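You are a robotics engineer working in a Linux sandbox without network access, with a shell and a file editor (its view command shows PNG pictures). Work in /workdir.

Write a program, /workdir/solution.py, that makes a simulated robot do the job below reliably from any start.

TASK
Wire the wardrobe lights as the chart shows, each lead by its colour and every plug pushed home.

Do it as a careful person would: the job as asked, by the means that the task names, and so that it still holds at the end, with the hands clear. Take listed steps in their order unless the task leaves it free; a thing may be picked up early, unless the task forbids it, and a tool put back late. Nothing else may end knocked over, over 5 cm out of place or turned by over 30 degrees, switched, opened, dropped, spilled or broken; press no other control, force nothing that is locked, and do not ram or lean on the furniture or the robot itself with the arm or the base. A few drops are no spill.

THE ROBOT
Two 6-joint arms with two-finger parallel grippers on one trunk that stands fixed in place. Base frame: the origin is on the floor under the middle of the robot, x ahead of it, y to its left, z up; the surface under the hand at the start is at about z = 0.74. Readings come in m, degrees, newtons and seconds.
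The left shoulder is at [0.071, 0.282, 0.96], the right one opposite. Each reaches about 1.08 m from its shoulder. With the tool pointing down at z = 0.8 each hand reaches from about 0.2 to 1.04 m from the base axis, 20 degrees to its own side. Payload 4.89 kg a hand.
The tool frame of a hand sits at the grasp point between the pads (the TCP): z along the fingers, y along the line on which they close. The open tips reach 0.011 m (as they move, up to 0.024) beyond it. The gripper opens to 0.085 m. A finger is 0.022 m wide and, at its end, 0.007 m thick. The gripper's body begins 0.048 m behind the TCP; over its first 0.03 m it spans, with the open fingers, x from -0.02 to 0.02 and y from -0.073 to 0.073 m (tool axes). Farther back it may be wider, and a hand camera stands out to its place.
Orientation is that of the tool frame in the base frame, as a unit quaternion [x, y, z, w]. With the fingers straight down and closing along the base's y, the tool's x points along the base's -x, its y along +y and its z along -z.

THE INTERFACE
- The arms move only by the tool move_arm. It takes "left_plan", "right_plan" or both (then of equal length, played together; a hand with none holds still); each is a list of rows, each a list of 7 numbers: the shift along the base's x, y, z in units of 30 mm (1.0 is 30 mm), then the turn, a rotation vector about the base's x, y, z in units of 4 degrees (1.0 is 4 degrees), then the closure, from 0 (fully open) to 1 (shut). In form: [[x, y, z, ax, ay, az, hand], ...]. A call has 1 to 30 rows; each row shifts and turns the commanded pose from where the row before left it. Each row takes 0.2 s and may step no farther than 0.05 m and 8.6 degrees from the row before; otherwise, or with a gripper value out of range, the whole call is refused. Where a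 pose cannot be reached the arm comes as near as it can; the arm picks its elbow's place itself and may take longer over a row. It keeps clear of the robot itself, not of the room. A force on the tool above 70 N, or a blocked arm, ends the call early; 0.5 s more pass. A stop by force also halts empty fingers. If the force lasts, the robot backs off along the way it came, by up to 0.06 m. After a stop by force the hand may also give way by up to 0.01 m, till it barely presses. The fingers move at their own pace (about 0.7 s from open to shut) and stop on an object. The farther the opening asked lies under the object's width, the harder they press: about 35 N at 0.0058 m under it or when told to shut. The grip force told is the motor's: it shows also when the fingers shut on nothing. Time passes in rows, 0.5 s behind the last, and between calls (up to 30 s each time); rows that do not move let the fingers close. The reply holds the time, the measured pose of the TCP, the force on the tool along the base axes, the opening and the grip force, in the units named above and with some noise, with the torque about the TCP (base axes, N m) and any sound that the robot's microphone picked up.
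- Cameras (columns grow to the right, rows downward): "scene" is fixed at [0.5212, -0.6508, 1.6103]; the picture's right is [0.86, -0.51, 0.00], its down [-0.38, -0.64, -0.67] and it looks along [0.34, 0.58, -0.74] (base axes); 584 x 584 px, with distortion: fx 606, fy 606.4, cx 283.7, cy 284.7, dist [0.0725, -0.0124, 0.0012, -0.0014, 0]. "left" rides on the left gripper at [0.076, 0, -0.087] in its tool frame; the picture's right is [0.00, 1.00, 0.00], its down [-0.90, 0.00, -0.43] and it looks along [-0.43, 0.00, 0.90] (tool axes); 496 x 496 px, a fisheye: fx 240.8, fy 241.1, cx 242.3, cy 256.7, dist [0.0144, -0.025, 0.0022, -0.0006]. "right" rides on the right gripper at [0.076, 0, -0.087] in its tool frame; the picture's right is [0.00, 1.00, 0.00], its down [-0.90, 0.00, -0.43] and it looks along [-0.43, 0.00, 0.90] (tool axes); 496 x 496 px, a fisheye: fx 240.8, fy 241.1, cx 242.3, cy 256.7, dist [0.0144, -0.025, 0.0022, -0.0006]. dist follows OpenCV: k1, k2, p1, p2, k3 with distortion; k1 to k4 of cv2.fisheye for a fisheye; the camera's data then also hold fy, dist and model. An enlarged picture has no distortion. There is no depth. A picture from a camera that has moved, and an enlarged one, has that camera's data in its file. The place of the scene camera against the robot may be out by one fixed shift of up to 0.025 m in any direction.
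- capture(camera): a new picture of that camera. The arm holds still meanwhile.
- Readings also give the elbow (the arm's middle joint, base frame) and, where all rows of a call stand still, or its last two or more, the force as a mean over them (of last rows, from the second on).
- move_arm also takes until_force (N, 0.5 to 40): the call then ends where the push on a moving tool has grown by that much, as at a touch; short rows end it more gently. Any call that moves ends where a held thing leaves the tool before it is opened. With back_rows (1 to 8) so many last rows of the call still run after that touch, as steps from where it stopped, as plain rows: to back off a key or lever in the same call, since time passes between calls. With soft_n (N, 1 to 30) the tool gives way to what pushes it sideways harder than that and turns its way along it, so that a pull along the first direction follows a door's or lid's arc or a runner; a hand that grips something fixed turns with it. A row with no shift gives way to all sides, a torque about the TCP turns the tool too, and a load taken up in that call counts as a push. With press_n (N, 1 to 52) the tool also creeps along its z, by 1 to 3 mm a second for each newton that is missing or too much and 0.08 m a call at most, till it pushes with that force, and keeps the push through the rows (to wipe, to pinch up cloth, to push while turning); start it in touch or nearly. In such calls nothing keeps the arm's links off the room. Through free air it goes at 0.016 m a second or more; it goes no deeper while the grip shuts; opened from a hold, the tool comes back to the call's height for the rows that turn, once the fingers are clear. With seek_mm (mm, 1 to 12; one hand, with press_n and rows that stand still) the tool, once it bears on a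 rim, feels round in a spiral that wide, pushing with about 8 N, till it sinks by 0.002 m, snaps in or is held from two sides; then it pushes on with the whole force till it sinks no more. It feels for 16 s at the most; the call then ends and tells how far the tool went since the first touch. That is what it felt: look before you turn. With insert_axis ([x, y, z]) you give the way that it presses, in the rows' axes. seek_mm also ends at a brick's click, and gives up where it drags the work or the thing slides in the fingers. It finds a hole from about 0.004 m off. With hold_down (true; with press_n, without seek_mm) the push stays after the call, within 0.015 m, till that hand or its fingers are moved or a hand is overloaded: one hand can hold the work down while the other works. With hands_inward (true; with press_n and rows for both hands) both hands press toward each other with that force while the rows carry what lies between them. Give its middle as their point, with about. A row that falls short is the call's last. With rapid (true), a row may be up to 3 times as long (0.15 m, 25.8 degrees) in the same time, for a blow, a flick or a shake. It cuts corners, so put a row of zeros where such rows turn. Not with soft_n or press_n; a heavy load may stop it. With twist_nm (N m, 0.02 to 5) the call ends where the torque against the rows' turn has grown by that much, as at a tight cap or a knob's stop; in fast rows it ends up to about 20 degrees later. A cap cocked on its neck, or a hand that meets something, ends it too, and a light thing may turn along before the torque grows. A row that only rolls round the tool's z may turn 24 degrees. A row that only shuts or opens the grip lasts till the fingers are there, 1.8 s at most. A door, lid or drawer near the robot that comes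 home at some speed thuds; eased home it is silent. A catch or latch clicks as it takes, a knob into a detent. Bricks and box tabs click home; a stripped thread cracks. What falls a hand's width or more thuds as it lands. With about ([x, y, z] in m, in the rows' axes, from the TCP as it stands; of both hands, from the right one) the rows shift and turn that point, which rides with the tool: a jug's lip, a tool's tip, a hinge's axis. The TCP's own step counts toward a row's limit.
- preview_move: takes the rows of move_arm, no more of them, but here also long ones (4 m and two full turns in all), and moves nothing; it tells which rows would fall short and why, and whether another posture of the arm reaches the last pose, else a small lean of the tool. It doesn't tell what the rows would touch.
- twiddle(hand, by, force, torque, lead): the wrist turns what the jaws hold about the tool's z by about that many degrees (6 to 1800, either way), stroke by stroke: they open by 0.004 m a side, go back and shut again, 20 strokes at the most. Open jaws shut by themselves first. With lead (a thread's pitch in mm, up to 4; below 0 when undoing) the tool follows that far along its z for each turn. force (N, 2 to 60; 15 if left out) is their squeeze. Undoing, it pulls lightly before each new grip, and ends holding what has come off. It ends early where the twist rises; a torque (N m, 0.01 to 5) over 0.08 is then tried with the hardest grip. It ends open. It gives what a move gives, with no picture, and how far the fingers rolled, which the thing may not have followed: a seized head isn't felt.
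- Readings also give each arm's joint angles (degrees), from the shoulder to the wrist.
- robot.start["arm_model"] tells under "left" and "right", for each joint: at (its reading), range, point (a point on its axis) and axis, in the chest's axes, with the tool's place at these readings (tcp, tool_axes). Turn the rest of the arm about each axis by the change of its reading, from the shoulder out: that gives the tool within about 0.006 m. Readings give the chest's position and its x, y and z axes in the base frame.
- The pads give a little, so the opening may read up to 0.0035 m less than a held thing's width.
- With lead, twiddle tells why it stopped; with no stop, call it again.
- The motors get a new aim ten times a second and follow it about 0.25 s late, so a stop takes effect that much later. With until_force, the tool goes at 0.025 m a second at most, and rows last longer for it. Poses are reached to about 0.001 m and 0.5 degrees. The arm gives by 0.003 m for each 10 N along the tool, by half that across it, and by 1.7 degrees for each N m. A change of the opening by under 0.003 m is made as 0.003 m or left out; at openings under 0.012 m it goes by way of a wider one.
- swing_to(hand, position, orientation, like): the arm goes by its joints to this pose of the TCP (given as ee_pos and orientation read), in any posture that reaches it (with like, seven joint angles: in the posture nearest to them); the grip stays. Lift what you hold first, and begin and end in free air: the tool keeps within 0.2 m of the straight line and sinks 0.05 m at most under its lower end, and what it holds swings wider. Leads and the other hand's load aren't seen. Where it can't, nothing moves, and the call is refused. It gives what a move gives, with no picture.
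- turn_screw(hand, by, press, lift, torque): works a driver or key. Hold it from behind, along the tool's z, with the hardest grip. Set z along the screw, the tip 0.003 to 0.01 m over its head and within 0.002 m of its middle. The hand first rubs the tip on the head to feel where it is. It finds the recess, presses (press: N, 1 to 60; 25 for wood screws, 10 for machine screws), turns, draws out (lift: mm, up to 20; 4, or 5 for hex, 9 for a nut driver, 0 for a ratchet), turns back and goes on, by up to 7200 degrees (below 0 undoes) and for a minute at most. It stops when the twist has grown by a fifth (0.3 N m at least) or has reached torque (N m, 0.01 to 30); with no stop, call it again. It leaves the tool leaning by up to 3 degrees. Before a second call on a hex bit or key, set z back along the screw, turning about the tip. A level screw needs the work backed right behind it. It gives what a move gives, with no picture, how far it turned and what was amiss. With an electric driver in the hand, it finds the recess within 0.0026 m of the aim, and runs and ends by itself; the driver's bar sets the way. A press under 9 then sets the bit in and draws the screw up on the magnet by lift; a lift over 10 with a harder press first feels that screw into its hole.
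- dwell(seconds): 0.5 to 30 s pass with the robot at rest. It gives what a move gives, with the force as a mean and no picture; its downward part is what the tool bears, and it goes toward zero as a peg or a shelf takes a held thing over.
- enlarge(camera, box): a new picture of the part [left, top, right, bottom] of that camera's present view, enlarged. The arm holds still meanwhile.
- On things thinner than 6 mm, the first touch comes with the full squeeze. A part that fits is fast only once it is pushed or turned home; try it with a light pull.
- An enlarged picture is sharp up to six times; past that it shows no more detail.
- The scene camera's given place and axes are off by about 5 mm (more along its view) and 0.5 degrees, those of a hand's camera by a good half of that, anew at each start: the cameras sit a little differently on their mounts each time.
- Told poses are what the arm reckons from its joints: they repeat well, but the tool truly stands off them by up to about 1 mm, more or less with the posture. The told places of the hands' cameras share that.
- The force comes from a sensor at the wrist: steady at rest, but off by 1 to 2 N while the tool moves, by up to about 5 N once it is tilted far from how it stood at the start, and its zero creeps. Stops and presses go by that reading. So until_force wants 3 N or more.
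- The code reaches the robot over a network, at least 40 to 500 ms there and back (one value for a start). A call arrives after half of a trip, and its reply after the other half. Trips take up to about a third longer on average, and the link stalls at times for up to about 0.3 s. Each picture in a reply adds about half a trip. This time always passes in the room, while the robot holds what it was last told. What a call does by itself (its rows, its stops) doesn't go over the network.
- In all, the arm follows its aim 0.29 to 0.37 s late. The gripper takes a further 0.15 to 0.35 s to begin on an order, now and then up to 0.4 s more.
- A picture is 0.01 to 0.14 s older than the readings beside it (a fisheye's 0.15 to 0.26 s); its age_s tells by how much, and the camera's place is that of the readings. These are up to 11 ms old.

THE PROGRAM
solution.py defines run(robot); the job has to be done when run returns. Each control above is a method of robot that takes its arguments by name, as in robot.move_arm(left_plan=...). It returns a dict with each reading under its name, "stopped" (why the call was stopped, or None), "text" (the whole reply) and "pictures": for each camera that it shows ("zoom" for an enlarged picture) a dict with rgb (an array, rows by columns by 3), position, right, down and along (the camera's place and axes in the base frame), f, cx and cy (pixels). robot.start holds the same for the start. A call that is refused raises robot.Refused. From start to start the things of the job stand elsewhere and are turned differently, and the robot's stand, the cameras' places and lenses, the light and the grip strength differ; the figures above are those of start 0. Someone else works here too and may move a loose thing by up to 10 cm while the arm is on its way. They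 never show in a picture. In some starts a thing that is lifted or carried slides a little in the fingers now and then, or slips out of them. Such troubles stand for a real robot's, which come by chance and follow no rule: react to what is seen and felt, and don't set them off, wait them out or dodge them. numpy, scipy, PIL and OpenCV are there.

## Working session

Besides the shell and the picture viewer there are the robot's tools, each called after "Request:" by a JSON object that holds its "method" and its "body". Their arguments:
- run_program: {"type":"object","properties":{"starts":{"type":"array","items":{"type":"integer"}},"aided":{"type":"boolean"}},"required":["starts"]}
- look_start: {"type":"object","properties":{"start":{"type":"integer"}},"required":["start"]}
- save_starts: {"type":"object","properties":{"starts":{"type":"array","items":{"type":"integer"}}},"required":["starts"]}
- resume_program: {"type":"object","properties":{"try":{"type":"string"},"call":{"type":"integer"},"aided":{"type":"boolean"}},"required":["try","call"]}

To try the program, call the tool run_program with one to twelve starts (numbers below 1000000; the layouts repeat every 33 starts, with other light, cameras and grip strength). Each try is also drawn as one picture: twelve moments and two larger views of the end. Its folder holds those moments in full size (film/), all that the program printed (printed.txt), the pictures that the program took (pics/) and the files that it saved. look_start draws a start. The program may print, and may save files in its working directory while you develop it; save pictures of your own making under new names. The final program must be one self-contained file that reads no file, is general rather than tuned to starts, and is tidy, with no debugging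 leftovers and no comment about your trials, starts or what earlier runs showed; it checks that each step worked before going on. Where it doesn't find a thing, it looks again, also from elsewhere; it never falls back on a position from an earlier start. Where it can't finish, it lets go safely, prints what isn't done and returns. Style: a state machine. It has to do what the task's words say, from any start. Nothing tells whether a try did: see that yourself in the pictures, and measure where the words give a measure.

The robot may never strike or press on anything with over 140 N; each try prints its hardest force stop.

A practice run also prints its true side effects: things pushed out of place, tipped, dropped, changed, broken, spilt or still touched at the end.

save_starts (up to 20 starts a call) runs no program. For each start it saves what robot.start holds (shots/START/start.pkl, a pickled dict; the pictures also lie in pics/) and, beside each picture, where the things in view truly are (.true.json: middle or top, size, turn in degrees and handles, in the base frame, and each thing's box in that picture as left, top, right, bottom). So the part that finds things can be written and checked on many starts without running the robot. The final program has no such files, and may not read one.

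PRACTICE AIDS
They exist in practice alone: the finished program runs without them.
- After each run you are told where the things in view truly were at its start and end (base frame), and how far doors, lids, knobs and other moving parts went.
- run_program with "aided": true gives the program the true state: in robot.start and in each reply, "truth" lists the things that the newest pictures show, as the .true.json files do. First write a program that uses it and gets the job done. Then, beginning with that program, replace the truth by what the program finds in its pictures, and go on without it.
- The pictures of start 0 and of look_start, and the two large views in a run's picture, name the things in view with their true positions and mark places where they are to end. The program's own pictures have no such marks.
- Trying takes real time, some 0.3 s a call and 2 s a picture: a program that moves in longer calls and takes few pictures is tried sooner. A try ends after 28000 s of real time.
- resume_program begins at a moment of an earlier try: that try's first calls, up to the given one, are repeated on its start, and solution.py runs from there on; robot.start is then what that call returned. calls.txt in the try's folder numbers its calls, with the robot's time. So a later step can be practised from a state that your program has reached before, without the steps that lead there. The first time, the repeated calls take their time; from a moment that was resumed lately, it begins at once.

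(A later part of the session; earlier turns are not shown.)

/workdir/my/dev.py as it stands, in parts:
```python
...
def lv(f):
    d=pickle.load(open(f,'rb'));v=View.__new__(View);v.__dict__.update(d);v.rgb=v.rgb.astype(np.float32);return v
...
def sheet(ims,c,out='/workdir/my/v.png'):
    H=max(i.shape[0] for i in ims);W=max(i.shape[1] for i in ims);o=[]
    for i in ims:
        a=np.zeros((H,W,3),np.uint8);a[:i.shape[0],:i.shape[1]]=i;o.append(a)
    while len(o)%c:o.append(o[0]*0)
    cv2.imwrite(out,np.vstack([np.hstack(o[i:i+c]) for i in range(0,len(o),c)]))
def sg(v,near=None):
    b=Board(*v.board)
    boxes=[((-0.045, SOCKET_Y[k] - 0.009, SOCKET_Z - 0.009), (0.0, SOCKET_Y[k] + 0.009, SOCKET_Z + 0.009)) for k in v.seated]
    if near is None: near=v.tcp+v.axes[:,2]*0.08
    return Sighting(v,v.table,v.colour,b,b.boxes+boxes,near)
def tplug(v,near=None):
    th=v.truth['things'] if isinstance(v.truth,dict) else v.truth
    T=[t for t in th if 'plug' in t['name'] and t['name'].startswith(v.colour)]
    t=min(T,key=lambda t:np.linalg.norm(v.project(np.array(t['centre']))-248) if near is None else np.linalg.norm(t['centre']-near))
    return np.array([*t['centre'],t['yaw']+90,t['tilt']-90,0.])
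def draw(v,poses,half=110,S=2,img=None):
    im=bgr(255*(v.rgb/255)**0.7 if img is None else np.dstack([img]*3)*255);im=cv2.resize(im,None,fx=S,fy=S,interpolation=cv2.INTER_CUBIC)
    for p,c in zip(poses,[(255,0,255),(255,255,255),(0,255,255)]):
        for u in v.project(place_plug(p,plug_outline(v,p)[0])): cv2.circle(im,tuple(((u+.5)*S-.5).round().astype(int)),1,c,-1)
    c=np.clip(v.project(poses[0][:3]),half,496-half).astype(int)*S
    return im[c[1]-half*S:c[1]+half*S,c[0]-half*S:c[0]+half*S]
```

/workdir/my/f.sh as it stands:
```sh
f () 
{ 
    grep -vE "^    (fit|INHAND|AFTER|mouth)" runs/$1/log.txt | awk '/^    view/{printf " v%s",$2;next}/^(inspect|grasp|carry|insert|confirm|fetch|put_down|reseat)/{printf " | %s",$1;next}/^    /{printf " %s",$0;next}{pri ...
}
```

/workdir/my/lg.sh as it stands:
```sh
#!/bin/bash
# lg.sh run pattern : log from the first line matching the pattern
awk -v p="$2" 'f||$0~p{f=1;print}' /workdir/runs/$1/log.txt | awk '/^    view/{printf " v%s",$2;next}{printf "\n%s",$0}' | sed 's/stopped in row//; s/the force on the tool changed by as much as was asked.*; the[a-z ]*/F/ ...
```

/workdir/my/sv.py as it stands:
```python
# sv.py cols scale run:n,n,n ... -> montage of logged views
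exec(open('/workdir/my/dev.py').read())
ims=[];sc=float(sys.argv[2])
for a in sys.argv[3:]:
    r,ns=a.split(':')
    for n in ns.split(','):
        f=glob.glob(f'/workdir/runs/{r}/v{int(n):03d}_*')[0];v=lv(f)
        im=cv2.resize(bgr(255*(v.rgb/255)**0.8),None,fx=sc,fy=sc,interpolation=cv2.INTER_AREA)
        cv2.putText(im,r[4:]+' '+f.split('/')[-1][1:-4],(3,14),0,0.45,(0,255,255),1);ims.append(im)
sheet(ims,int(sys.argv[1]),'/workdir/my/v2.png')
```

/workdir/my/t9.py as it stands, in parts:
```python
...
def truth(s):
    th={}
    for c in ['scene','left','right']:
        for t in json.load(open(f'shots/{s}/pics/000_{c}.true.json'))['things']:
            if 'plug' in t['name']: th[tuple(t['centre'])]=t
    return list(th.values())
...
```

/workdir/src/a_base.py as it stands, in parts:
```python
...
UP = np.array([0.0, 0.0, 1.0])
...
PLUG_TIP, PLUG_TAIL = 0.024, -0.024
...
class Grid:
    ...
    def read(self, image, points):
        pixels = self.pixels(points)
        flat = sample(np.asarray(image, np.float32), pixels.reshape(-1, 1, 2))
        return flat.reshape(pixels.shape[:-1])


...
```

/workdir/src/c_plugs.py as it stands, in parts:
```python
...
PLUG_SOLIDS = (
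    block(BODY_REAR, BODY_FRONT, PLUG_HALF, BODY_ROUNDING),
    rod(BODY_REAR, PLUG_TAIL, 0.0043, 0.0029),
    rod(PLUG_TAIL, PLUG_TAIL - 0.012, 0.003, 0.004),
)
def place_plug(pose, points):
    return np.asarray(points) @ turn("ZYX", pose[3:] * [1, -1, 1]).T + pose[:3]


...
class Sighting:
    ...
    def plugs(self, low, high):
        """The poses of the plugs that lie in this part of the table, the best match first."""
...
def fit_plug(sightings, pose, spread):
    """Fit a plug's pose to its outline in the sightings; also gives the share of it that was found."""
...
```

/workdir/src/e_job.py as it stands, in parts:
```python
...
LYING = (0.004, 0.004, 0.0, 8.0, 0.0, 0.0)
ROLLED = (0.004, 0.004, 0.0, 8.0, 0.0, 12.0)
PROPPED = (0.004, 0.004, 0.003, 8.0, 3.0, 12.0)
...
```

View /workdir/my/v.png

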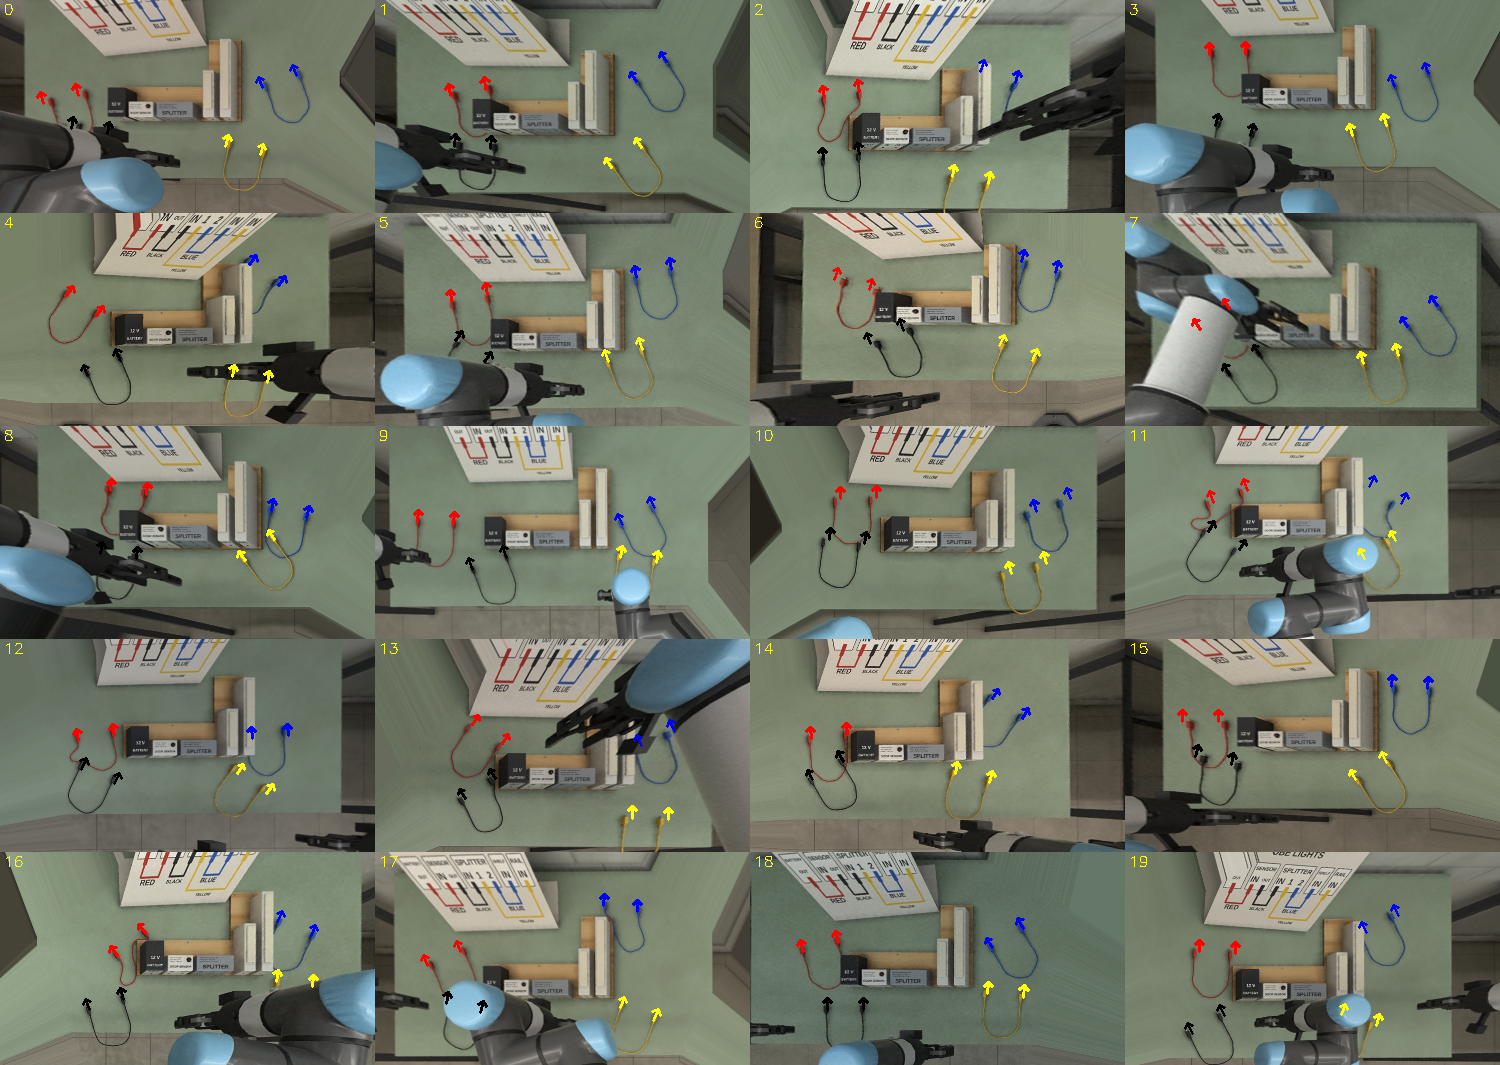

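View /workdir/my/v2.png

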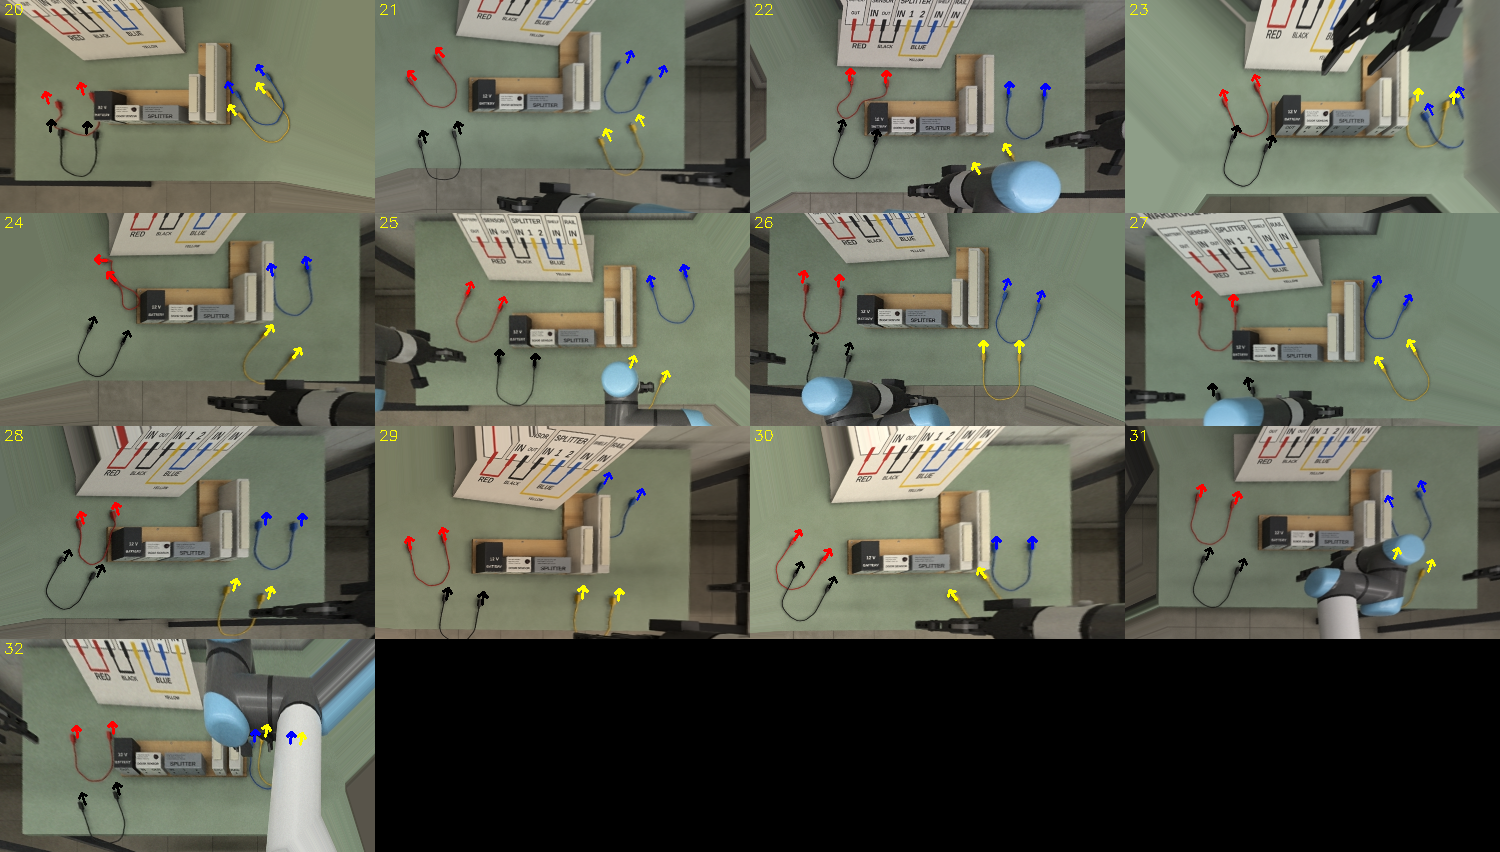

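```bash
cd /workdir; . my/f.sh; f 009_start8 200 | awk 'NR>7' | head -40; python3 my/sv.py 6 0.5 009_start8:40,41,42,43,44,45,104,105,106,107,108,109
```

```text
search yellow s4 try4 t=164 call=75 v22 spotted [[ 11., -294., 50.]), [ -40.9, -322.1, 0. ])] | inspect v23 | grasp v24 w 0.0136 at [ 7.1 -302.2 27.9] 51 18 [-0.1 1.3 3. ] | carry w 0.0131 at [-46.4 -
search yellow s4 try5 t=215 call=93 v26 spotted [[-89.9, -18.3, 40. ]), [ -31. , -292.1, -30. ])] | inspect v27 | grasp v28 w 0.0131 at [-94.5 -24.9 27.6] 40 18 [-0.3 0.4 1. ] | carry w 0.0131 at [-46
search yellow s4 try6 t=252 call=111 v30 spotted [[-89.9, -18.3, 40. ]), [ -31. , -270.1, -20. ])] | inspect v31 v32 | fetch v33
search yellow s4 try7 t=295 call=128 v34 spotted [[ -14.9, -298.1, 50. ]), [ -52.9, -316.2, 10. ])] | inspect v35 | grasp v36 w 0.0131 at [ -18. -307.4 27.7] 56 18 [0. 0.4 1.8] | carry w 0.0129 at [-4
search yellow s4 try8 t=345 call=146 v38 spotted [[-89.9, -16.3, 40. ]), [ -54.9, -298.2, -30. ])] | inspect v39 | grasp v40 w 0.0129 at [-95.9 -24.2 28. ] 41 18 [-0.2 0.5 0.8] | carry w 0.0129 at [-4
search yellow s4 try9 t=383 call=164 v42 spotted [[-91.9, -22.3, 30. ]), [ -53. , -290.2, -30. ])] | inspect v43 v44 | fetch v45
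search yellow s7 try1 t=426 call=181 v46 spotted [[ -28.9, -316.1, 60. ])] | inspect v47 | grasp v48 STOP 7 F[-0.3, 0.6, 1.8] w 0.026 at [ -32.8 -326.7 108.1] 59 18 [-0.2 0.9 0.3]
search yellow s7 try2 t=444 call=192 v49 spotted [[ -52.9, -308.2, 10. ]), [ -28.9, -316.1, 60. ])] | inspect v50 | grasp v51 w 0.0129 at [ -57.5 -309.2 27.1] 11 9 [0.5 0.8 1.2] | carry w 0.0129 at [ 
search black s3 try1 t=506 call=224 v54 spotted [[-36.9, 251.9, -10. ]), [-19.4, 393.9, -10. ])] | inspect v55 | grasp v56 w 0.0131 at [-46.2 254.1 27.2] -8 18 [-1. -0.7 0. ] | carry w 0.0129 at [-44.
search black s2 try1 t=565 call=253 v59 spotted [[-47.1, 303.8, 50. ])] | inspect v60 | grasp v61 w 0.0129 at [-52.7 296.8 28. ] 49 18 [-1. -0.6 -0.5] | carry w 0.0129 at [-45.3 82.4 50.7] 0 18 [-1. -
search blue s5 try1 t=629 call=282 v64 spotted [[ 125.5, -427.6, -10. ]), [ 161. , -285.4, 0. ])] | inspect v65 | grasp v66 w 0.0129 at [ 118.9 -427. 28. ] -8 18 [-0.1 0.5 0.7] | carry w 0.0129 at [-4
search blue s5 try2 t=688 call=300 v68 spotted [[-89.8, -58.3, 30. ]), [ 104.9, -263.6, 0. ])] | inspect v69 | grasp v70 w 0.0129 at [-96.2 -63.7 27.4] 19 18 [-0.4 0.5 1. ] | carry w 0.0129 at [-45.1 
search blue s5 try3 t=725 call=318 v72 spotted [[-93.8, -64.3, 20. ]), [ 102.9, -263.6, 0. ])] | inspect v73 v74 | fetch v75
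search blue s5 try4 t=766 call=335 v76 spotted [[ 61. , -273.8, 60. ]), [-125. , -276.4, 110. ])] | inspect v77 | grasp v78 w 0.0131 at [ 58.6 -281.7 26.9] 59 18 [-0.2 0.3 1. ] | carry w 0.0129 at [-4
search blue s5 try5 t=818 call=353 v80 spotted [[-127.7, -96.5, 50. ]), [-187.4, -170.7, -50. ])] | inspect v81 | grasp v82 w 0.0131 at [-131.8 -103.9 29.1] 47 18 [-0.1 0.5 0.9] | carry w 0.0131 at [-
search blue s5 try6 t=857 call=371 v84 spotted [[-93.8, -68.3, -30. ]), [-169.4, -156.6, -70. ])] | inspect v85 v86 | fetch v87
search blue s5 try7 t=900 call=388 v88 spotted [[-175.5, -146.6, 20. ]), [ -58.9, -300.2, 50. ])] | inspect v89 | grasp v90 w 0.0129 at [-184.1 -149.9 27.6] 12 18 [0.1 1.1 0.9] | carry w 0.0129 at [-4
search blue s5 try8 t=940 call=406 v92 spotted [[-81.7, -88.3, 50. ]), [ -55. , -292.2, 30. ])] | inspect v93 | grasp v94 w 0.0131 at [-87.2 -99. 27.2] 49 18 [-0.3 0.6 1. ] | carry w 0.0129 at [-45.7 
search blue s5 try9 t=978 call=424 v96 spotted [[ -53. , -268.2, 20. ])] | inspect v97 | fetch v98 STOP 1 (right hand): the held thing left the tool; the commanded pose is now the [0.2, 0.9, 0.1] STOP
search blue s6 try1 t=1005 call=438 v99 spotted [[-87.7, -74.3, 40. ]), [ -55.1, -242.2, 40. ])] | inspect v100 | grasp v101 w 0.0129 at [-92.2 -83. 27.2] 38 18 [0. 1. 1.1] | carry w 0.0129 at [ -46.1
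search blue s6 try2 t=1044 call=456 v103 spotted [[ -87.5, -148.3, -20. ]), [ -53.1, -242.2, 40. ])] | inspect v104 | grasp v105 w 0.026 at [ -98.9 -151.5 67. ] 0 18 [0.2 0.9 0.5]
search blue s6 try3 t=1054 call=463 v106 spotted [[ -87.5, -148.3, -20. ]), [ -53.1, -242.2, 40. ])] | inspect v107 v108 | fetch v109
search blue s6 try4 t=1069 call=473 v110 spotted [[ -87.5, -148.3, -20. ]), [ -53.1, -242.2, 40. ])] | inspect v111 | grasp v112 w 0.0129 at [-100. -151.4 28. ] 0 19 [0.1 1. 1.1] | carry w 0.0129 at [
search blue s6 try5 t=1107 call=492 v114 spotted [[ -85.5, -146.3, -20. ]), [ -51.1, -242.2, 40. ])] | inspect v115 | grasp v116 w 0.026 at [ -99.1 -149.2 68.1] -1 18 [-0.1 0.9 0.6]
search blue s6 try6 t=1117 call=499 v117 spotted [[ -85.5, -146.3, -20. ]), [ -51.1, -242.2, 40. ])] | inspect v118 v119 | fetch v120
search blue s6 try7 t=1133 call=509 v121 spotted [[ -85.5, -146.3, -20. ]), [ -51.1, -242.2, 40. ])] | inspect v122 | grasp v123 w 0.026 at [ -98.2 -149.9 67.1] -2 18 [-0.4 1.1 0.5]
search blue s6 try8 t=1146 call=517 v124 spotted [[ -85.5, -146.3, -20. ]), [ -51.1, -242.2, 40. ])] | inspect v125 | grasp v126 w 0.026 at [ -99.4 -149.5 67. ] -2 18 [-0.2 0.9 0.3]
search blue s6 try9 t=1158 call=525 v127 spotted [[ -85.5, -146.3, -20. ]), [ -51.1, -242.2, 40. ])] | inspect v128 v129 | fetch v130
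search red s1 try1 t=1179 call=537 v131 spotted [[215.2, 212.8, -10. ]), [226.7, 354.8, -10. ])] | inspect v132 | grasp v133 w 0.0131 at [204.7 215.3 27.2] -6 24 [-0.9 -1. -0.7] | carry w 0.0129 at [-
search red s0 try1 t=1249 call=565 v136 spotted [[ 94.8, 338.3, 20. ])] | inspect v137 | grasp v138 w 0.0129 at [ 88.6 337.8 27.5] 18 18 [-1.3 -0.5 -0.8] | carry w 0.0129 at [-45.4 203.5 51.6] 0 18 [-
search red s0 try2 t=1297 call=583 v140 spotted [[-90.7, 203.7, -10. ])] | inspect v141 | grasp v142 w 0.0131 at [-99.4 205.6 27. ] -5 18 [-0.8 -0.4 -0.3] | carry w 0.0129 at [-46. 202.9 50.5] 0 18 [-
review red s0 try2 t=1347 call=612 | confirm v145
review red s0 try2 t=1349 call=614 | confirm v146
review red s1 try1 t=1351 call=616 | confirm v147
review black s2 try1 t=1353 call=618 | confirm v148
review black s3 try1 t=1355 call=620 | confirm v149
review yellow s7 try2 t=1364 call=623
finish yellow s7 try2 t=1364 call=623
real 1325 clock 1368.8
```

View /workdir/my/v2.png

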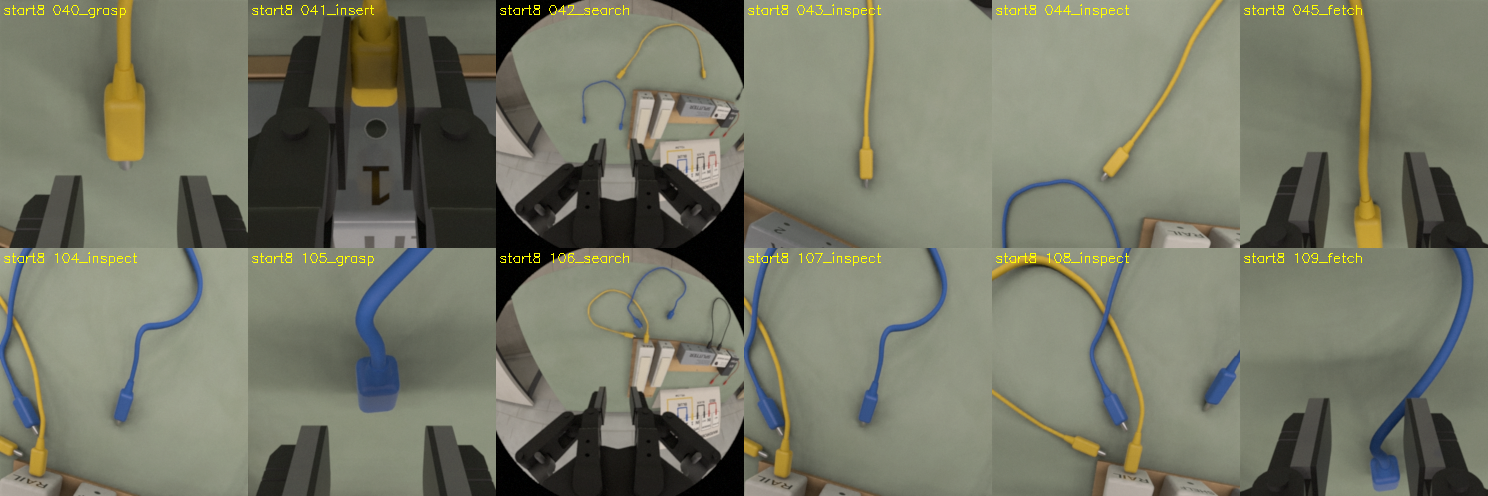

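```bash
cd /workdir; my/lg.sh 009_start8 "search blue s6 try2" 34; python3 - <<'E'
exec(open('/workdir/my/dev.py').read())
import collections
c=collections.Counter()
for f in sorted(glob.glob('runs/009_*/v*_grasp.pkl')+glob.glob('runs/008_*/v*_grasp.pkl')):
    v=lv(f)
    p=tplug(v,v.tcp-0.04*UP)
    c[int(round(p[4]/3)*3)]+=1
print(sorted(c.items()))
v=lv('runs/009_start8/v105_grasp.pkl');print([t for t in v.truth['things'] if 'blue' in t['name']] if isinstance(v.truth,dict) else [t for t in v.truth if 'blue' in t['name']])
E
```

```text
search blue s6 try2 t=1044 call=456 v103
 spotted [array([ -87.5, -148.3, -20. ]), array([ -53.1, -242.2, 40. ])]
inspect blue s6 try2 t=1046 call=458 v104
 fit 1 [ -89.6 -151.7 6.5] [-0.4 0. -0.3] 1.0 err [-2.5 0.2 -5.8] -101 tilt 59
grasp blue s6 try2 t=1050 call=460 v105
 fit 2 [ -89.4 -151.5 6.2] [ 0.5 0.5 -2.8] 0.75 err [-2.3 0.4 -6.1] -100 tilt 59
 fit 2 [ -89.8 -151.5 6.8] [ 0.7 0. -2.8] 0.75 err [-2.8 0.4 -5.4] -100 tilt 59
 fit 1 [ -89.9 -151.5 6.9] [ 1.3 -0. -3.7] 0.38 err [-2.9 0.4 -5.4] -100 tilt 59
 w 0.026 at [ -98.9 -151.5 67. ] 0 18 [0.2 0.9 0.5]
search blue s6 try3 t=1054 call=463 v106
 spotted [array([ -87.5, -148.3, -20. ]), array([ -53.1, -242.2, 40. ])]
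inspect blue s6 try3 t=1059 call=466 v107
 fit 1 [ -89.6 -151.8 6.5] [-0.5 0. -0.6] 0.98 err [-2.5 0.1 -5.8] -101 tilt 59 v108
 fit 1 [ -52.7 -242. 6.5] [41.1 0. -1.2] 0.69 err [-1.9 0.7 -2.8] -158 tilt 99
fetch blue s6 try3 t=1064 call=470 v109
search blue s6 try4 t=1069 call=473 v110
 spotted [array([ -87.5, -148.3, -20. ]), array([ -53.1, -242.2, 40. ])]
inspect blue s6 try4 t=1074 call=476 v111
 fit 1 [ -89.7 -151.6 6.5] [-0.6 0. -0.4] 1.0 err [-2.7 0.3 -5.8] -102 tilt 59
grasp blue s6 try4 t=1077 call=478 v112
 fit 2 [ -89.6 -151.5 6.3] [-0.2 1. -2.8] 0.76 err [-2.5 0.4 -5.9] -101 tilt 59
 fit 2 [ -89.8 -151.5 6.8] [ 0.2 0. -2.8] 0.75 err [-2.8 0.4 -5.4] -101 tilt 59
 fit 1 [ -89.8 -151.6 6.9] [ 1.4 -0. -3.6] 0.4 err [-2.7 0.3 -5.4] -100 tilt 59
 w 0.0129 at [-100. -151.4 28. ] 0 19 [0.1 1. 1.1]
carry blue s6 try4 t=1087 call=484
 w 0.0129 at [ -46.1 -152. 51.2] 0 19 [0. 1.1 0.7]
insert blue s6 try4 t=1098 call=487 v113
 INHAND true-est [ 1.9 -0.7 4.3] 90.0 60
 mouth [ 0. 0.3 -0.1]
 fit 1 [ -36. -152. 30.] [-0.2 0. 0. ] 0.0 err [-1.9 0.7 -4.3] -90 tilt 60
put_down blue s6 try4 t=1098 call=488
search blue s6 try5 t=1107 call=492 v114
 spotted [array([ -85.5, -146.3, -20. ]), array([ -51.1, -242.2, 40. ])]
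[(-33, 3), (-30, 2), (-24, 2), (-12, 1), (-9, 1), (-3, 3), (0, 80), (6, 2), (24, 2)]
[{'name': 'blue lead', 'centre': [0.645, -0.243, 0.753], 'corners': [[0.701, -0.199, 0.765], [0.618, -0.167, 0.747], [0.587, -0.243, 0.745], [0.716, -0.32, 0.742]], 'top_z': 0.782}, {'name': 'blue plug', 'centre': [0.756, -0.29, 0.75], 'size': [0.013, 0.013, 0.048], 'yaw': 109.0, 'tilt': 99, 'foot_top_z': [0.739, 0.762]}, {'name': 'blue plug', 'centre': [0.72, -0.199, 0.753], 'size': [0.013, 0.013, 0.048], 'yaw': 11.0, 'tilt': 59, 'foot_top_z': [0.735, 0.772]}]
```

```bash
cd /workdir; cat > my/t15.py <<'E'
exec(open('/workdir/my/dev.py').read())
from multiprocessing import Pool
def pairs(pat):
    out=[]
    for f in sorted(glob.glob(pat+'/v*_grasp.pkl')):
        n=int(f.split('/')[-1][1:4]);g=glob.glob(f.rsplit('/',1)[0]+f'/v{n-1:03d}_inspect.pkl')
        if g: out.append((g[0],f))
    return out
def resting(pitch,roll):
    pose=np.array([0,0,0,0,pitch,roll],float)
    return -place_plug(pose,np.vstack([PLUG_SOLIDS[0],PLUG_SOLIDS[1],[[PLUG_TIP,0,-0.00275]]]))[:,2].min()
def one(pr):
    a,b=map(lv,pr)
    if not b.truth: return None
    t=tplug(b,b.tcp-0.06*UP);sa=sg(a,t[:3]);sb=sg(b,t[:3]);z0=sa.board.origin[2]
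    pl=sa.plugs(t[:3]-0.12,t[:3]+0.12)
    if not pl: return None
    g=min(pl,key=lambda p:np.linalg.norm(p[:3]-t[:3]));g,_=fit_plug([sa],g,ROLLED)
    res=[];t0=time.time()
    for pitch in (0,-14,-28,14):
        s=g.copy();ray=g[:3]-a.eye;s[4]=pitch;s[:3]+=ray/ray[2]*(z0+resting(pitch,g[5])-g[2])
        p,sh=fit_plug([sa,sb],s,(0.004,0.004,0.003,8,6,12));res.append((sh,p))
    sh,p=max(res,key=lambda r:r[0]-0.002*abs(r[1][4]))
    return f"{pr[1][5:-10]:22s} {b.colour:6s} true {t[4]:4.0f} est {p[4]:5.1f} roll {p[5]:4.0f} err {np.round((p[:3]-t[:3])*1000,1)} over {(p[2]-z0-resting(p[4],p[5]))*1000:.1f} | "+' '.join(f'{r[0]:.2f}/{r[1][4]:.0f}' for r in res),abs(p[4]-t[4]),t[4],sh
if __name__=='__main__':
    R=[r for r in Pool(os.cpu_count()).map(one,sum([pairs(p) for p in sys.argv[1:]],[])) if r]
    for r in R:
        if r[1]>4 or abs(r[2])>4 or r[3]<0.6: print(r[0])
    print(len(R),np.percentile([r[1] for r in R],[50,90,100]))
E
nproc; time python3 my/t15.py 'runs/009_*' 'runs/008_*'
```

```text
2
009_start16/v017       black  true    0 est -29.8 roll   -3 err [-1.7  1.1  7.2] over -1.0 | 0.42/5 0.47/-8 0.72/-30 0.42/6
009_start16/v027       yellow true    0 est -18.6 roll   -5 err [-0.6 -0.   3.6] over -0.5 | 0.50/3 0.52/-3 0.60/-19 0.55/5
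009_start16/v041       red    true   25 est   3.1 roll   34 err [ 1.   1.1 -5.4] over 0.1 | 0.64/28 0.51/23 0.68/3 0.64/30
009_start16/v047       red    true   24 est  16.8 roll  -28 err [-2.3  0.6  1.4] over 4.9 | 0.79/17 0.72/7 0.70/-2 0.79/20
009_start16/v056       red    true   -9 est  -9.3 roll  -22 err [-1.5  0.5  1.3] over 2.9 | 0.65/-7 0.70/-8 0.72/-9 0.64/-7
009_start16/v080       blue   true    0 est -18.4 roll   -5 err [-1.4  0.7  3.5] over -0.6 | 0.50/4 0.53/0 0.62/-18 0.57/14
009_start20/v033       black  true   -2 est   2.6 roll   -1 err [-0.9  0.5 -1.8] over -0.9 | 0.84/3 0.83/1 0.83/-15 0.81/9
009_start20/v043       yellow true    0 est   9.3 roll  -12 err [-0.6 -0.6 -2.5] over -4.4 | 0.50/6 0.55/-5 0.57/-21 0.57/9
009_start20/v107       blue   true    0 est   3.3 roll    0 err [ 1.6 -0.5 -3.1] over -3.3 | 0.53/3 0.51/4 0.51/-27 0.50/5
009_start24/v017       yellow true    0 est   5.7 roll    1 err [ 0.9  0.  -1.8] over -3.6 | 0.98/6 0.95/-1 0.91/-18 0.97/9
009_start24/v032       red    true    0 est -12.2 roll   -0 err [-1.8 -0.5  2.6] over -0.5 | 0.53/2 0.49/-13 0.63/-12 0.52/12
009_start24/v062       blue   true   -3 est   9.5 roll    1 err [ 0.9  0.2 -1.8] over -3.2 | 0.87/-1 0.89/-2 0.89/-16 0.94/10
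009_start24/v067       blue   true    0 est -20.9 roll   -2 err [-0.8  0.5  4.6] over -0.8 | 0.71/3 0.72/-0 0.78/-21 0.72/7
009_start3/v041        blue   true    0 est -30.4 roll    4 err [ 0.  -0.2  5.2] over -2.8 | 0.53/3 0.47/-6 0.64/-30 0.54/5
009_start6/v017        yellow true    0 est   5.0 roll    0 err [ 0.8 -0.1 -0.9] over -2.5 | 0.51/6 0.41/-5 0.50/-26 0.53/5
009_start6/v027        black  true    0 est -29.1 roll    1 err [-2.2 -0.8  7.3] over -1.0 | 0.47/2 0.51/-13 0.68/-29 0.42/13
009_start6/v062        blue   true    7 est   6.4 roll   -2 err [-1.8 -1.   0.1] over 0.2 | 0.91/6 0.89/4 0.82/-11 0.91/9
009_start8/v036        yellow true    1 est   5.7 roll    0 err [-1.4  0.9 -2.8] over -4.0 | 0.97/3 0.97/1 0.90/-18 0.99/6
009_start8/v051        yellow true  -12 est -11.4 roll    0 err [-1.2  0.5 -0.3] over -0.7 | 0.95/-11 0.95/-13 0.95/-15 0.82/6
009_start8/v061        black  true    0 est -26.7 roll   -4 err [-1.1 -1.3  6.7] over -1.3 | 0.51/4 0.49/0 0.65/-27 0.54/13
009_start8/v066        blue   true    0 est -15.2 roll    4 err [-2.6  1.5  4.2] over -0.2 | 0.91/-1 0.93/-4 0.98/-15 0.94/14
009_start8/v070        blue   true    5 est   5.4 roll   -1 err [-2.3 -0.  -0.5] over -0.7 | 0.94/5 0.97/4 0.86/-19 0.99/5
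009_start8/v078        blue   true    0 est   4.0 roll    0 err [-0.6  1.  -2.2] over -4.2 | 0.99/4 0.98/-0 0.85/-22 0.99/4
009_start8/v094        blue   true  -23 est -23.7 roll   -1 err [-1.7 -0.2 -0.1] over -2.0 | 0.87/-4 0.93/-23 0.93/-24 0.81/10
009_start8/v101        blue   true  -25 est -26.8 roll   -0 err [-1.7  0.1 -0.4] over -2.4 | 0.87/-3 0.96/-26 0.99/-27 0.78/12
009_start8/v105        blue   true  -31 est -32.8 roll   -6 err [-2.2  0.3  1. ] over -2.0 | 0.76/0 0.83/-13 0.90/-33 0.72/13
009_start8/v112        blue   true  -31 est -29.1 roll   -2 err [-2.6  0.4  0.5] over -1.3 | 0.75/0 0.81/-13 0.89/-29 0.71/15
009_start8/v116        blue   true  -33 est -14.1 roll   -7 err [-2.   1.2 -9.9] over -6.2 | 0.69/-3 0.79/-14 0.81/-39 0.69/14
009_start8/v123        blue   true  -33 est -12.9 roll   -7 err [-2.   0.9 -9.7] over -5.8 | 0.73/-4 0.76/-13 0.79/-36 0.66/13
009_start8/v126        blue   true  -33 est -44.1 roll   -7 err [-1.3  1.3 -3.3] over -8.7 | 0.71/-1 0.81/-27 0.87/-44 0.67/16
008_start0/v012        yellow true    0 est   4.6 roll    1 err [-0.7  0.2 -1.2] over -1.9 | 0.95/3 0.90/-0 0.87/-15 0.96/5
96 [ 2.23 16.83 30.35]
real	0m14.153s
user	0m26.283s
sys	0m0.884s
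```

```bash
cd /workdir; cat > my/t16.py <<'E'
exec(open('/workdir/my/dev.py').read())
ims=[];ims2=[];ims3=[]
for a in sys.argv[1:]:
    r,n=a.split(':');b=lv(glob.glob(f'runs/{r}/v{int(n):03d}_*')[0]);a=lv(glob.glob(f'runs/{r}/v{int(n)-1:03d}_*')[0])
    t=tplug(b,b.tcp-0.06*UP);sa=sg(a,t[:3]);sb=sg(b,t[:3])
    g=min(sa.plugs(t[:3]-0.12,t[:3]+0.12),key=lambda p:np.linalg.norm(p[:3]-t[:3]));g,_=fit_plug([sa],g,ROLLED)
    p,sh=fit_plug([sa,sb],g,PROPPED)
    ims.append(draw(b,[p],120,1));ims2.append(draw(b,[p],120,1,sb.image));ims3.append(draw(a,[p],60,2))
sheet(ims+ims2+ims3,len(ims))
E
python3 my/t16.py 009_start16:17 009_start16:27 009_start16:80 009_start20:107 009_start3:41 009_start6:27
```

```text
(no output)
```

View /workdir/my/v.png

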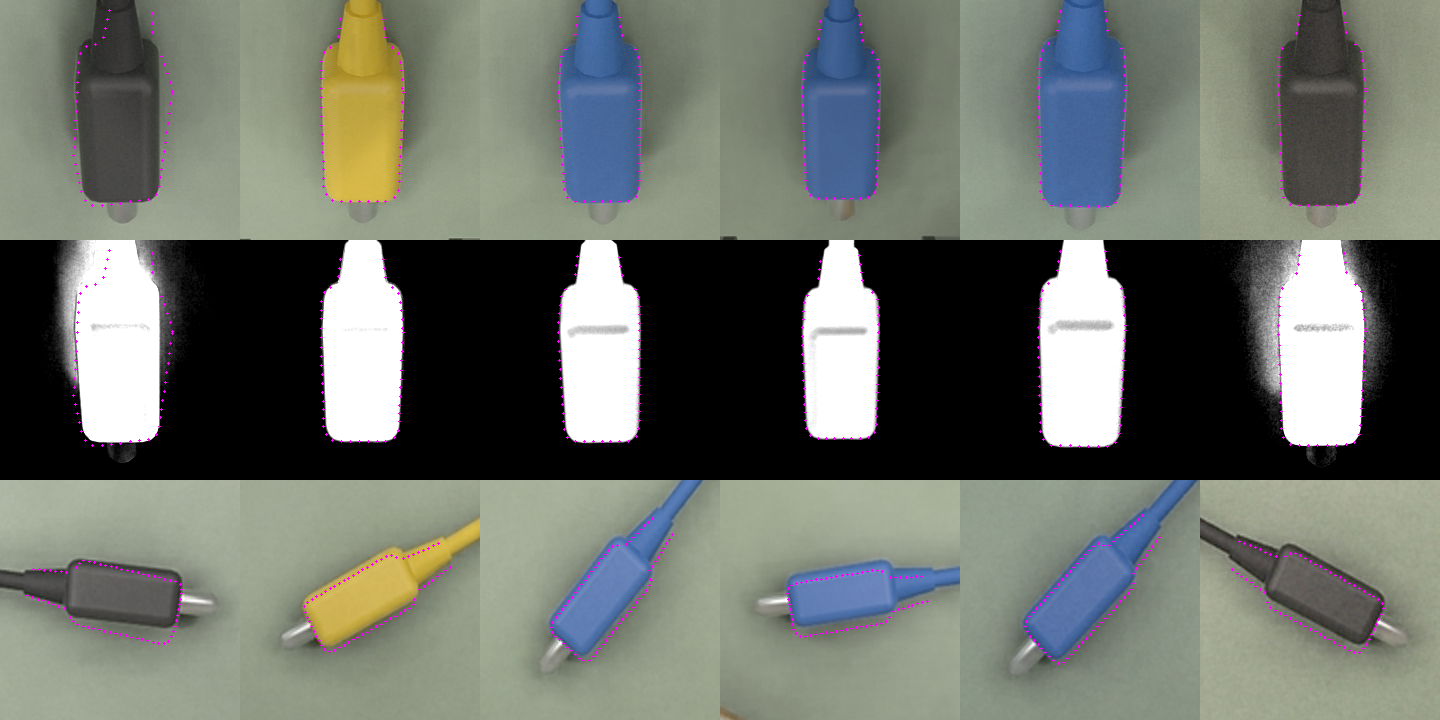

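```bash
cd /workdir; cat > my/t17.py <<'E'
exec(open('/workdir/my/dev.py').read())
from multiprocessing import Pool
import collections
def one(f):
    v=lv(f)
    if not v.truth: return None
    near=v.eye+v.frame[2]*(0.7465-v.eye[2])/v.frame[2][2]
    try: t=tplug(v,near)
    except Exception: return None
    if abs(t[4])>1 or np.linalg.norm(t[:3]-near)>0.05 or t[2]>0.748: return None
    s=sg(v,t[:3]);pl=s.plugs(t[:3]-0.12,t[:3]+0.12)
    if not pl: return None
    g=min(pl,key=lambda p:np.linalg.norm(p[:3]-t[:3]));g[2]=0.7465
    p,sh=fit_plug([s],g,LYING)
    if sh<0.8: return None
    t[2]=0.7465
    ray=t[:3]-v.eye;d=np.linalg.norm(ray);ray/=d
    e=p[:3]-t[:3];e-=ray*(e@ray)
    right=v.axes[:,1];down=np.cross(ray,right)
    return f.split('/')[1],v.hand,f.split('_')[-1][:-4],d,e@right*1000,e@down*1000,v.mount_error*1000,v.board[0]
R=[r for r in Pool(2).map(one,glob.glob('runs/009_*/v*_grasp.pkl')+glob.glob('runs/009_*/v*_inspect.pkl')+glob.glob('runs/008_*/v*_grasp.pkl')+glob.glob('runs/008_*/v*_inspect.pkl')) if r]
D=collections.defaultdict(list)
for r in R: D[r[:2]].append(r)
for k in sorted(D):
    o=f'{k[0]:12s}{k[1]:6s}'
    for st in('grasp','inspect'):
        a=np.array([r[3:6] for r in D[k] if r[2]==st]).reshape(-1,3)
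        if len(a): o+=f' {st} n={len(a):2d} d={a[:,0].mean():.3f} r={a[:,1].mean():5.1f} dn={a[:,2].mean():5.1f}±{a[:,2].std():.1f}'
    print(o,D[k][0][6].round(1),(D[k][0][7]*1000).round(1))
E
python3 my/t17.py
```

```text
008_start0  left   grasp n= 5 d=0.161 r= -0.5 dn= -1.5±0.2 [ 2.7 -2.7  1.5] [808.5  51.9 739.4]
008_start0  right  grasp n= 3 d=0.163 r= -0.1 dn= -1.1±0.2 [ 0.9 -2.2 -0.2] [808.5  51.9 739.4]
009_start16 left   grasp n= 2 d=0.157 r=  0.2 dn=  0.3±0.6 [0.3 2.  5.5] [808.7 -47.9 739.9]
009_start16 right  grasp n= 5 d=0.162 r=  0.1 dn= -0.8±0.4 [1.5 1.5 0.4] [808.7 -47.9 739.9]
009_start20 left   grasp n=11 d=0.160 r=  0.4 dn= -0.9±0.3 [-2.7 -1.4  1. ] [808.9 101.8 739.1]
009_start20 right  grasp n= 2 d=0.171 r= -0.0 dn= -1.7±0.1 [ 5.3  1.7 -8.3] [808.9 101.8 739.1]
009_start24 left   grasp n= 4 d=0.163 r=  0.8 dn= -0.9±0.2 [0.8 1.9 0.4] [859.  -48.1 740.3]
009_start24 right  grasp n= 4 d=0.168 r=  0.7 dn= -0.5±0.5 [ 5.1  0.4 -4.9] [859.  -48.1 740.3]
009_start3  left   grasp n= 3 d=0.164 r=  1.3 dn= -1.0±0.5 [-2.8  2.2 -2.9] [858.9   2.1 739.5]
009_start3  right  grasp n= 3 d=0.153 r=  0.1 dn= -0.9±0.4 [-2.4 -2.8  7.8] [858.9   2.1 739.5]
009_start6  left   grasp n= 5 d=0.156 r= -0.5 dn= -1.2±0.3 [-2.1 -3.1  7.1] [857.5 -48.9 740.2]
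009_start6  right  grasp n= 4 d=0.164 r=  0.4 dn= -0.3±0.2 [ 1.   2.6 -1.2] [857.5 -48.9 740.2]
009_start8  left   grasp n= 4 d=0.165 r= -0.1 dn= -0.5±0.2 [ 2.8 -2.6 -1.4] [807.6 -47.4 740.7]
009_start8  right  grasp n= 6 d=0.165 r=  1.5 dn= -1.2±0.2 [-1.5  0.1 -1.6] [807.6 -47.4 740.7]
```

```bash
cd /workdir; sed -i 's|near=v.eye+v.frame\[2\]\*(0.7465-v.eye\[2\])/v.frame\[2\]\[2\]|r=np.r_[(248-v.centre)/v.focal,1]@v.frame;near=v.eye+r*(0.7465-v.eye[2])/r[2]|; s|t\[:3\]-near)>0.05|t[:3]-near)>0.12|' my/t17.py; python3 my/t17.py; python3 - <<'E'
exec(open('/workdir/my/dev.py').read())
v=lv('runs/009_start8/v104_inspect.pkl');print(v.focal,v.centre,v.frame@v.axes,v.fisheye)
v=lv('runs/009_start8/v105_grasp.pkl');print(v.focal,v.centre,v.frame@v.axes,v.fisheye)
E
```

```text
008_start0  left   grasp n= 5 d=0.161 r= -0.5 dn= -1.5±0.2 inspect n= 4 d=0.208 r= -0.7 dn= -0.6±0.2 [ 2.7 -2.7  1.5] [808.5  51.9 739.4]
008_start0  right  grasp n= 3 d=0.163 r= -0.1 dn= -1.1±0.2 inspect n= 3 d=0.209 r=  0.2 dn= -1.5±0.1 [ 0.9 -2.2 -0.2] [808.5  51.9 739.4]
009_start16 left   grasp n= 2 d=0.157 r=  0.2 dn=  0.3±0.6 inspect n= 3 d=0.220 r=  0.2 dn= -1.9±0.4 [0.3 2.  5.5] [808.7 -47.9 739.9]
009_start16 right  grasp n= 5 d=0.162 r=  0.1 dn= -0.8±0.4 inspect n= 5 d=0.212 r= -0.3 dn= -1.3±0.4 [1.5 1.5 0.4] [808.7 -47.9 739.9]
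009_start20 left   grasp n=11 d=0.160 r=  0.4 dn= -0.9±0.3 inspect n=18 d=0.208 r=  0.1 dn= -1.1±0.4 [-2.7 -1.4  1. ] [808.9 101.8 739.1]
009_start20 right  grasp n= 2 d=0.171 r= -0.0 dn= -1.7±0.1 inspect n= 3 d=0.217 r= -0.7 dn= -1.5±0.2 [ 5.3  1.7 -8.3] [808.9 101.8 739.1]
009_start24 left   grasp n= 4 d=0.163 r=  0.8 dn= -0.9±0.2 inspect n= 3 d=0.209 r=  0.2 dn= -0.7±0.3 [0.8 1.9 0.4] [859.  -48.1 740.3]
009_start24 right  grasp n= 4 d=0.168 r=  0.7 dn= -0.5±0.5 inspect n= 4 d=0.223 r=  0.0 dn= -0.1±0.4 [ 5.1  0.4 -4.9] [859.  -48.1 740.3]
009_start3  left   grasp n= 3 d=0.164 r=  1.3 dn= -1.0±0.5 inspect n=15 d=0.219 r= -0.3 dn= -1.1±0.5 [-2.8  2.2 -2.9] [858.9   2.1 739.5]
009_start3  right  grasp n= 3 d=0.153 r=  0.1 dn= -0.9±0.4 inspect n= 3 d=0.201 r= -0.5 dn= -0.3±0.1 [-2.4 -2.8  7.8] [858.9   2.1 739.5]
009_start6  left   grasp n= 5 d=0.156 r= -0.5 dn= -1.2±0.3 inspect n= 9 d=0.204 r= -1.3 dn= -1.8±0.3 [-2.1 -3.1  7.1] [857.5 -48.9 740.2]
009_start6  right  grasp n= 4 d=0.164 r=  0.4 dn= -0.3±0.2 inspect n= 4 d=0.219 r= -0.2 dn= -1.3±0.5 [ 1.   2.6 -1.2] [857.5 -48.9 740.2]
009_start8  left   grasp n= 4 d=0.165 r= -0.1 dn= -0.5±0.2 inspect n= 4 d=0.220 r= -0.3 dn= -0.8±0.3 [ 2.8 -2.6 -1.4] [807.6 -47.4 740.7]
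009_start8  right  grasp n= 6 d=0.165 r=  1.5 dn= -1.2±0.2 inspect n=11 d=0.212 r=  1.2 dn= -1.6±0.4 [-1.5  0.1 -1.6] [807.6 -47.4 740.7]
[376.5 376.5] [251.6 501.6] [[-0.    1.   -0.  ]
 [-0.9  -0.   -0.43]
 [-0.43 -0.    0.9 ]] None
[969.7 969.7] [249.1 272.7] [[-0.    1.   -0.  ]
 [-0.9  -0.   -0.43]
 [-0.43  0.    0.9 ]] None
```

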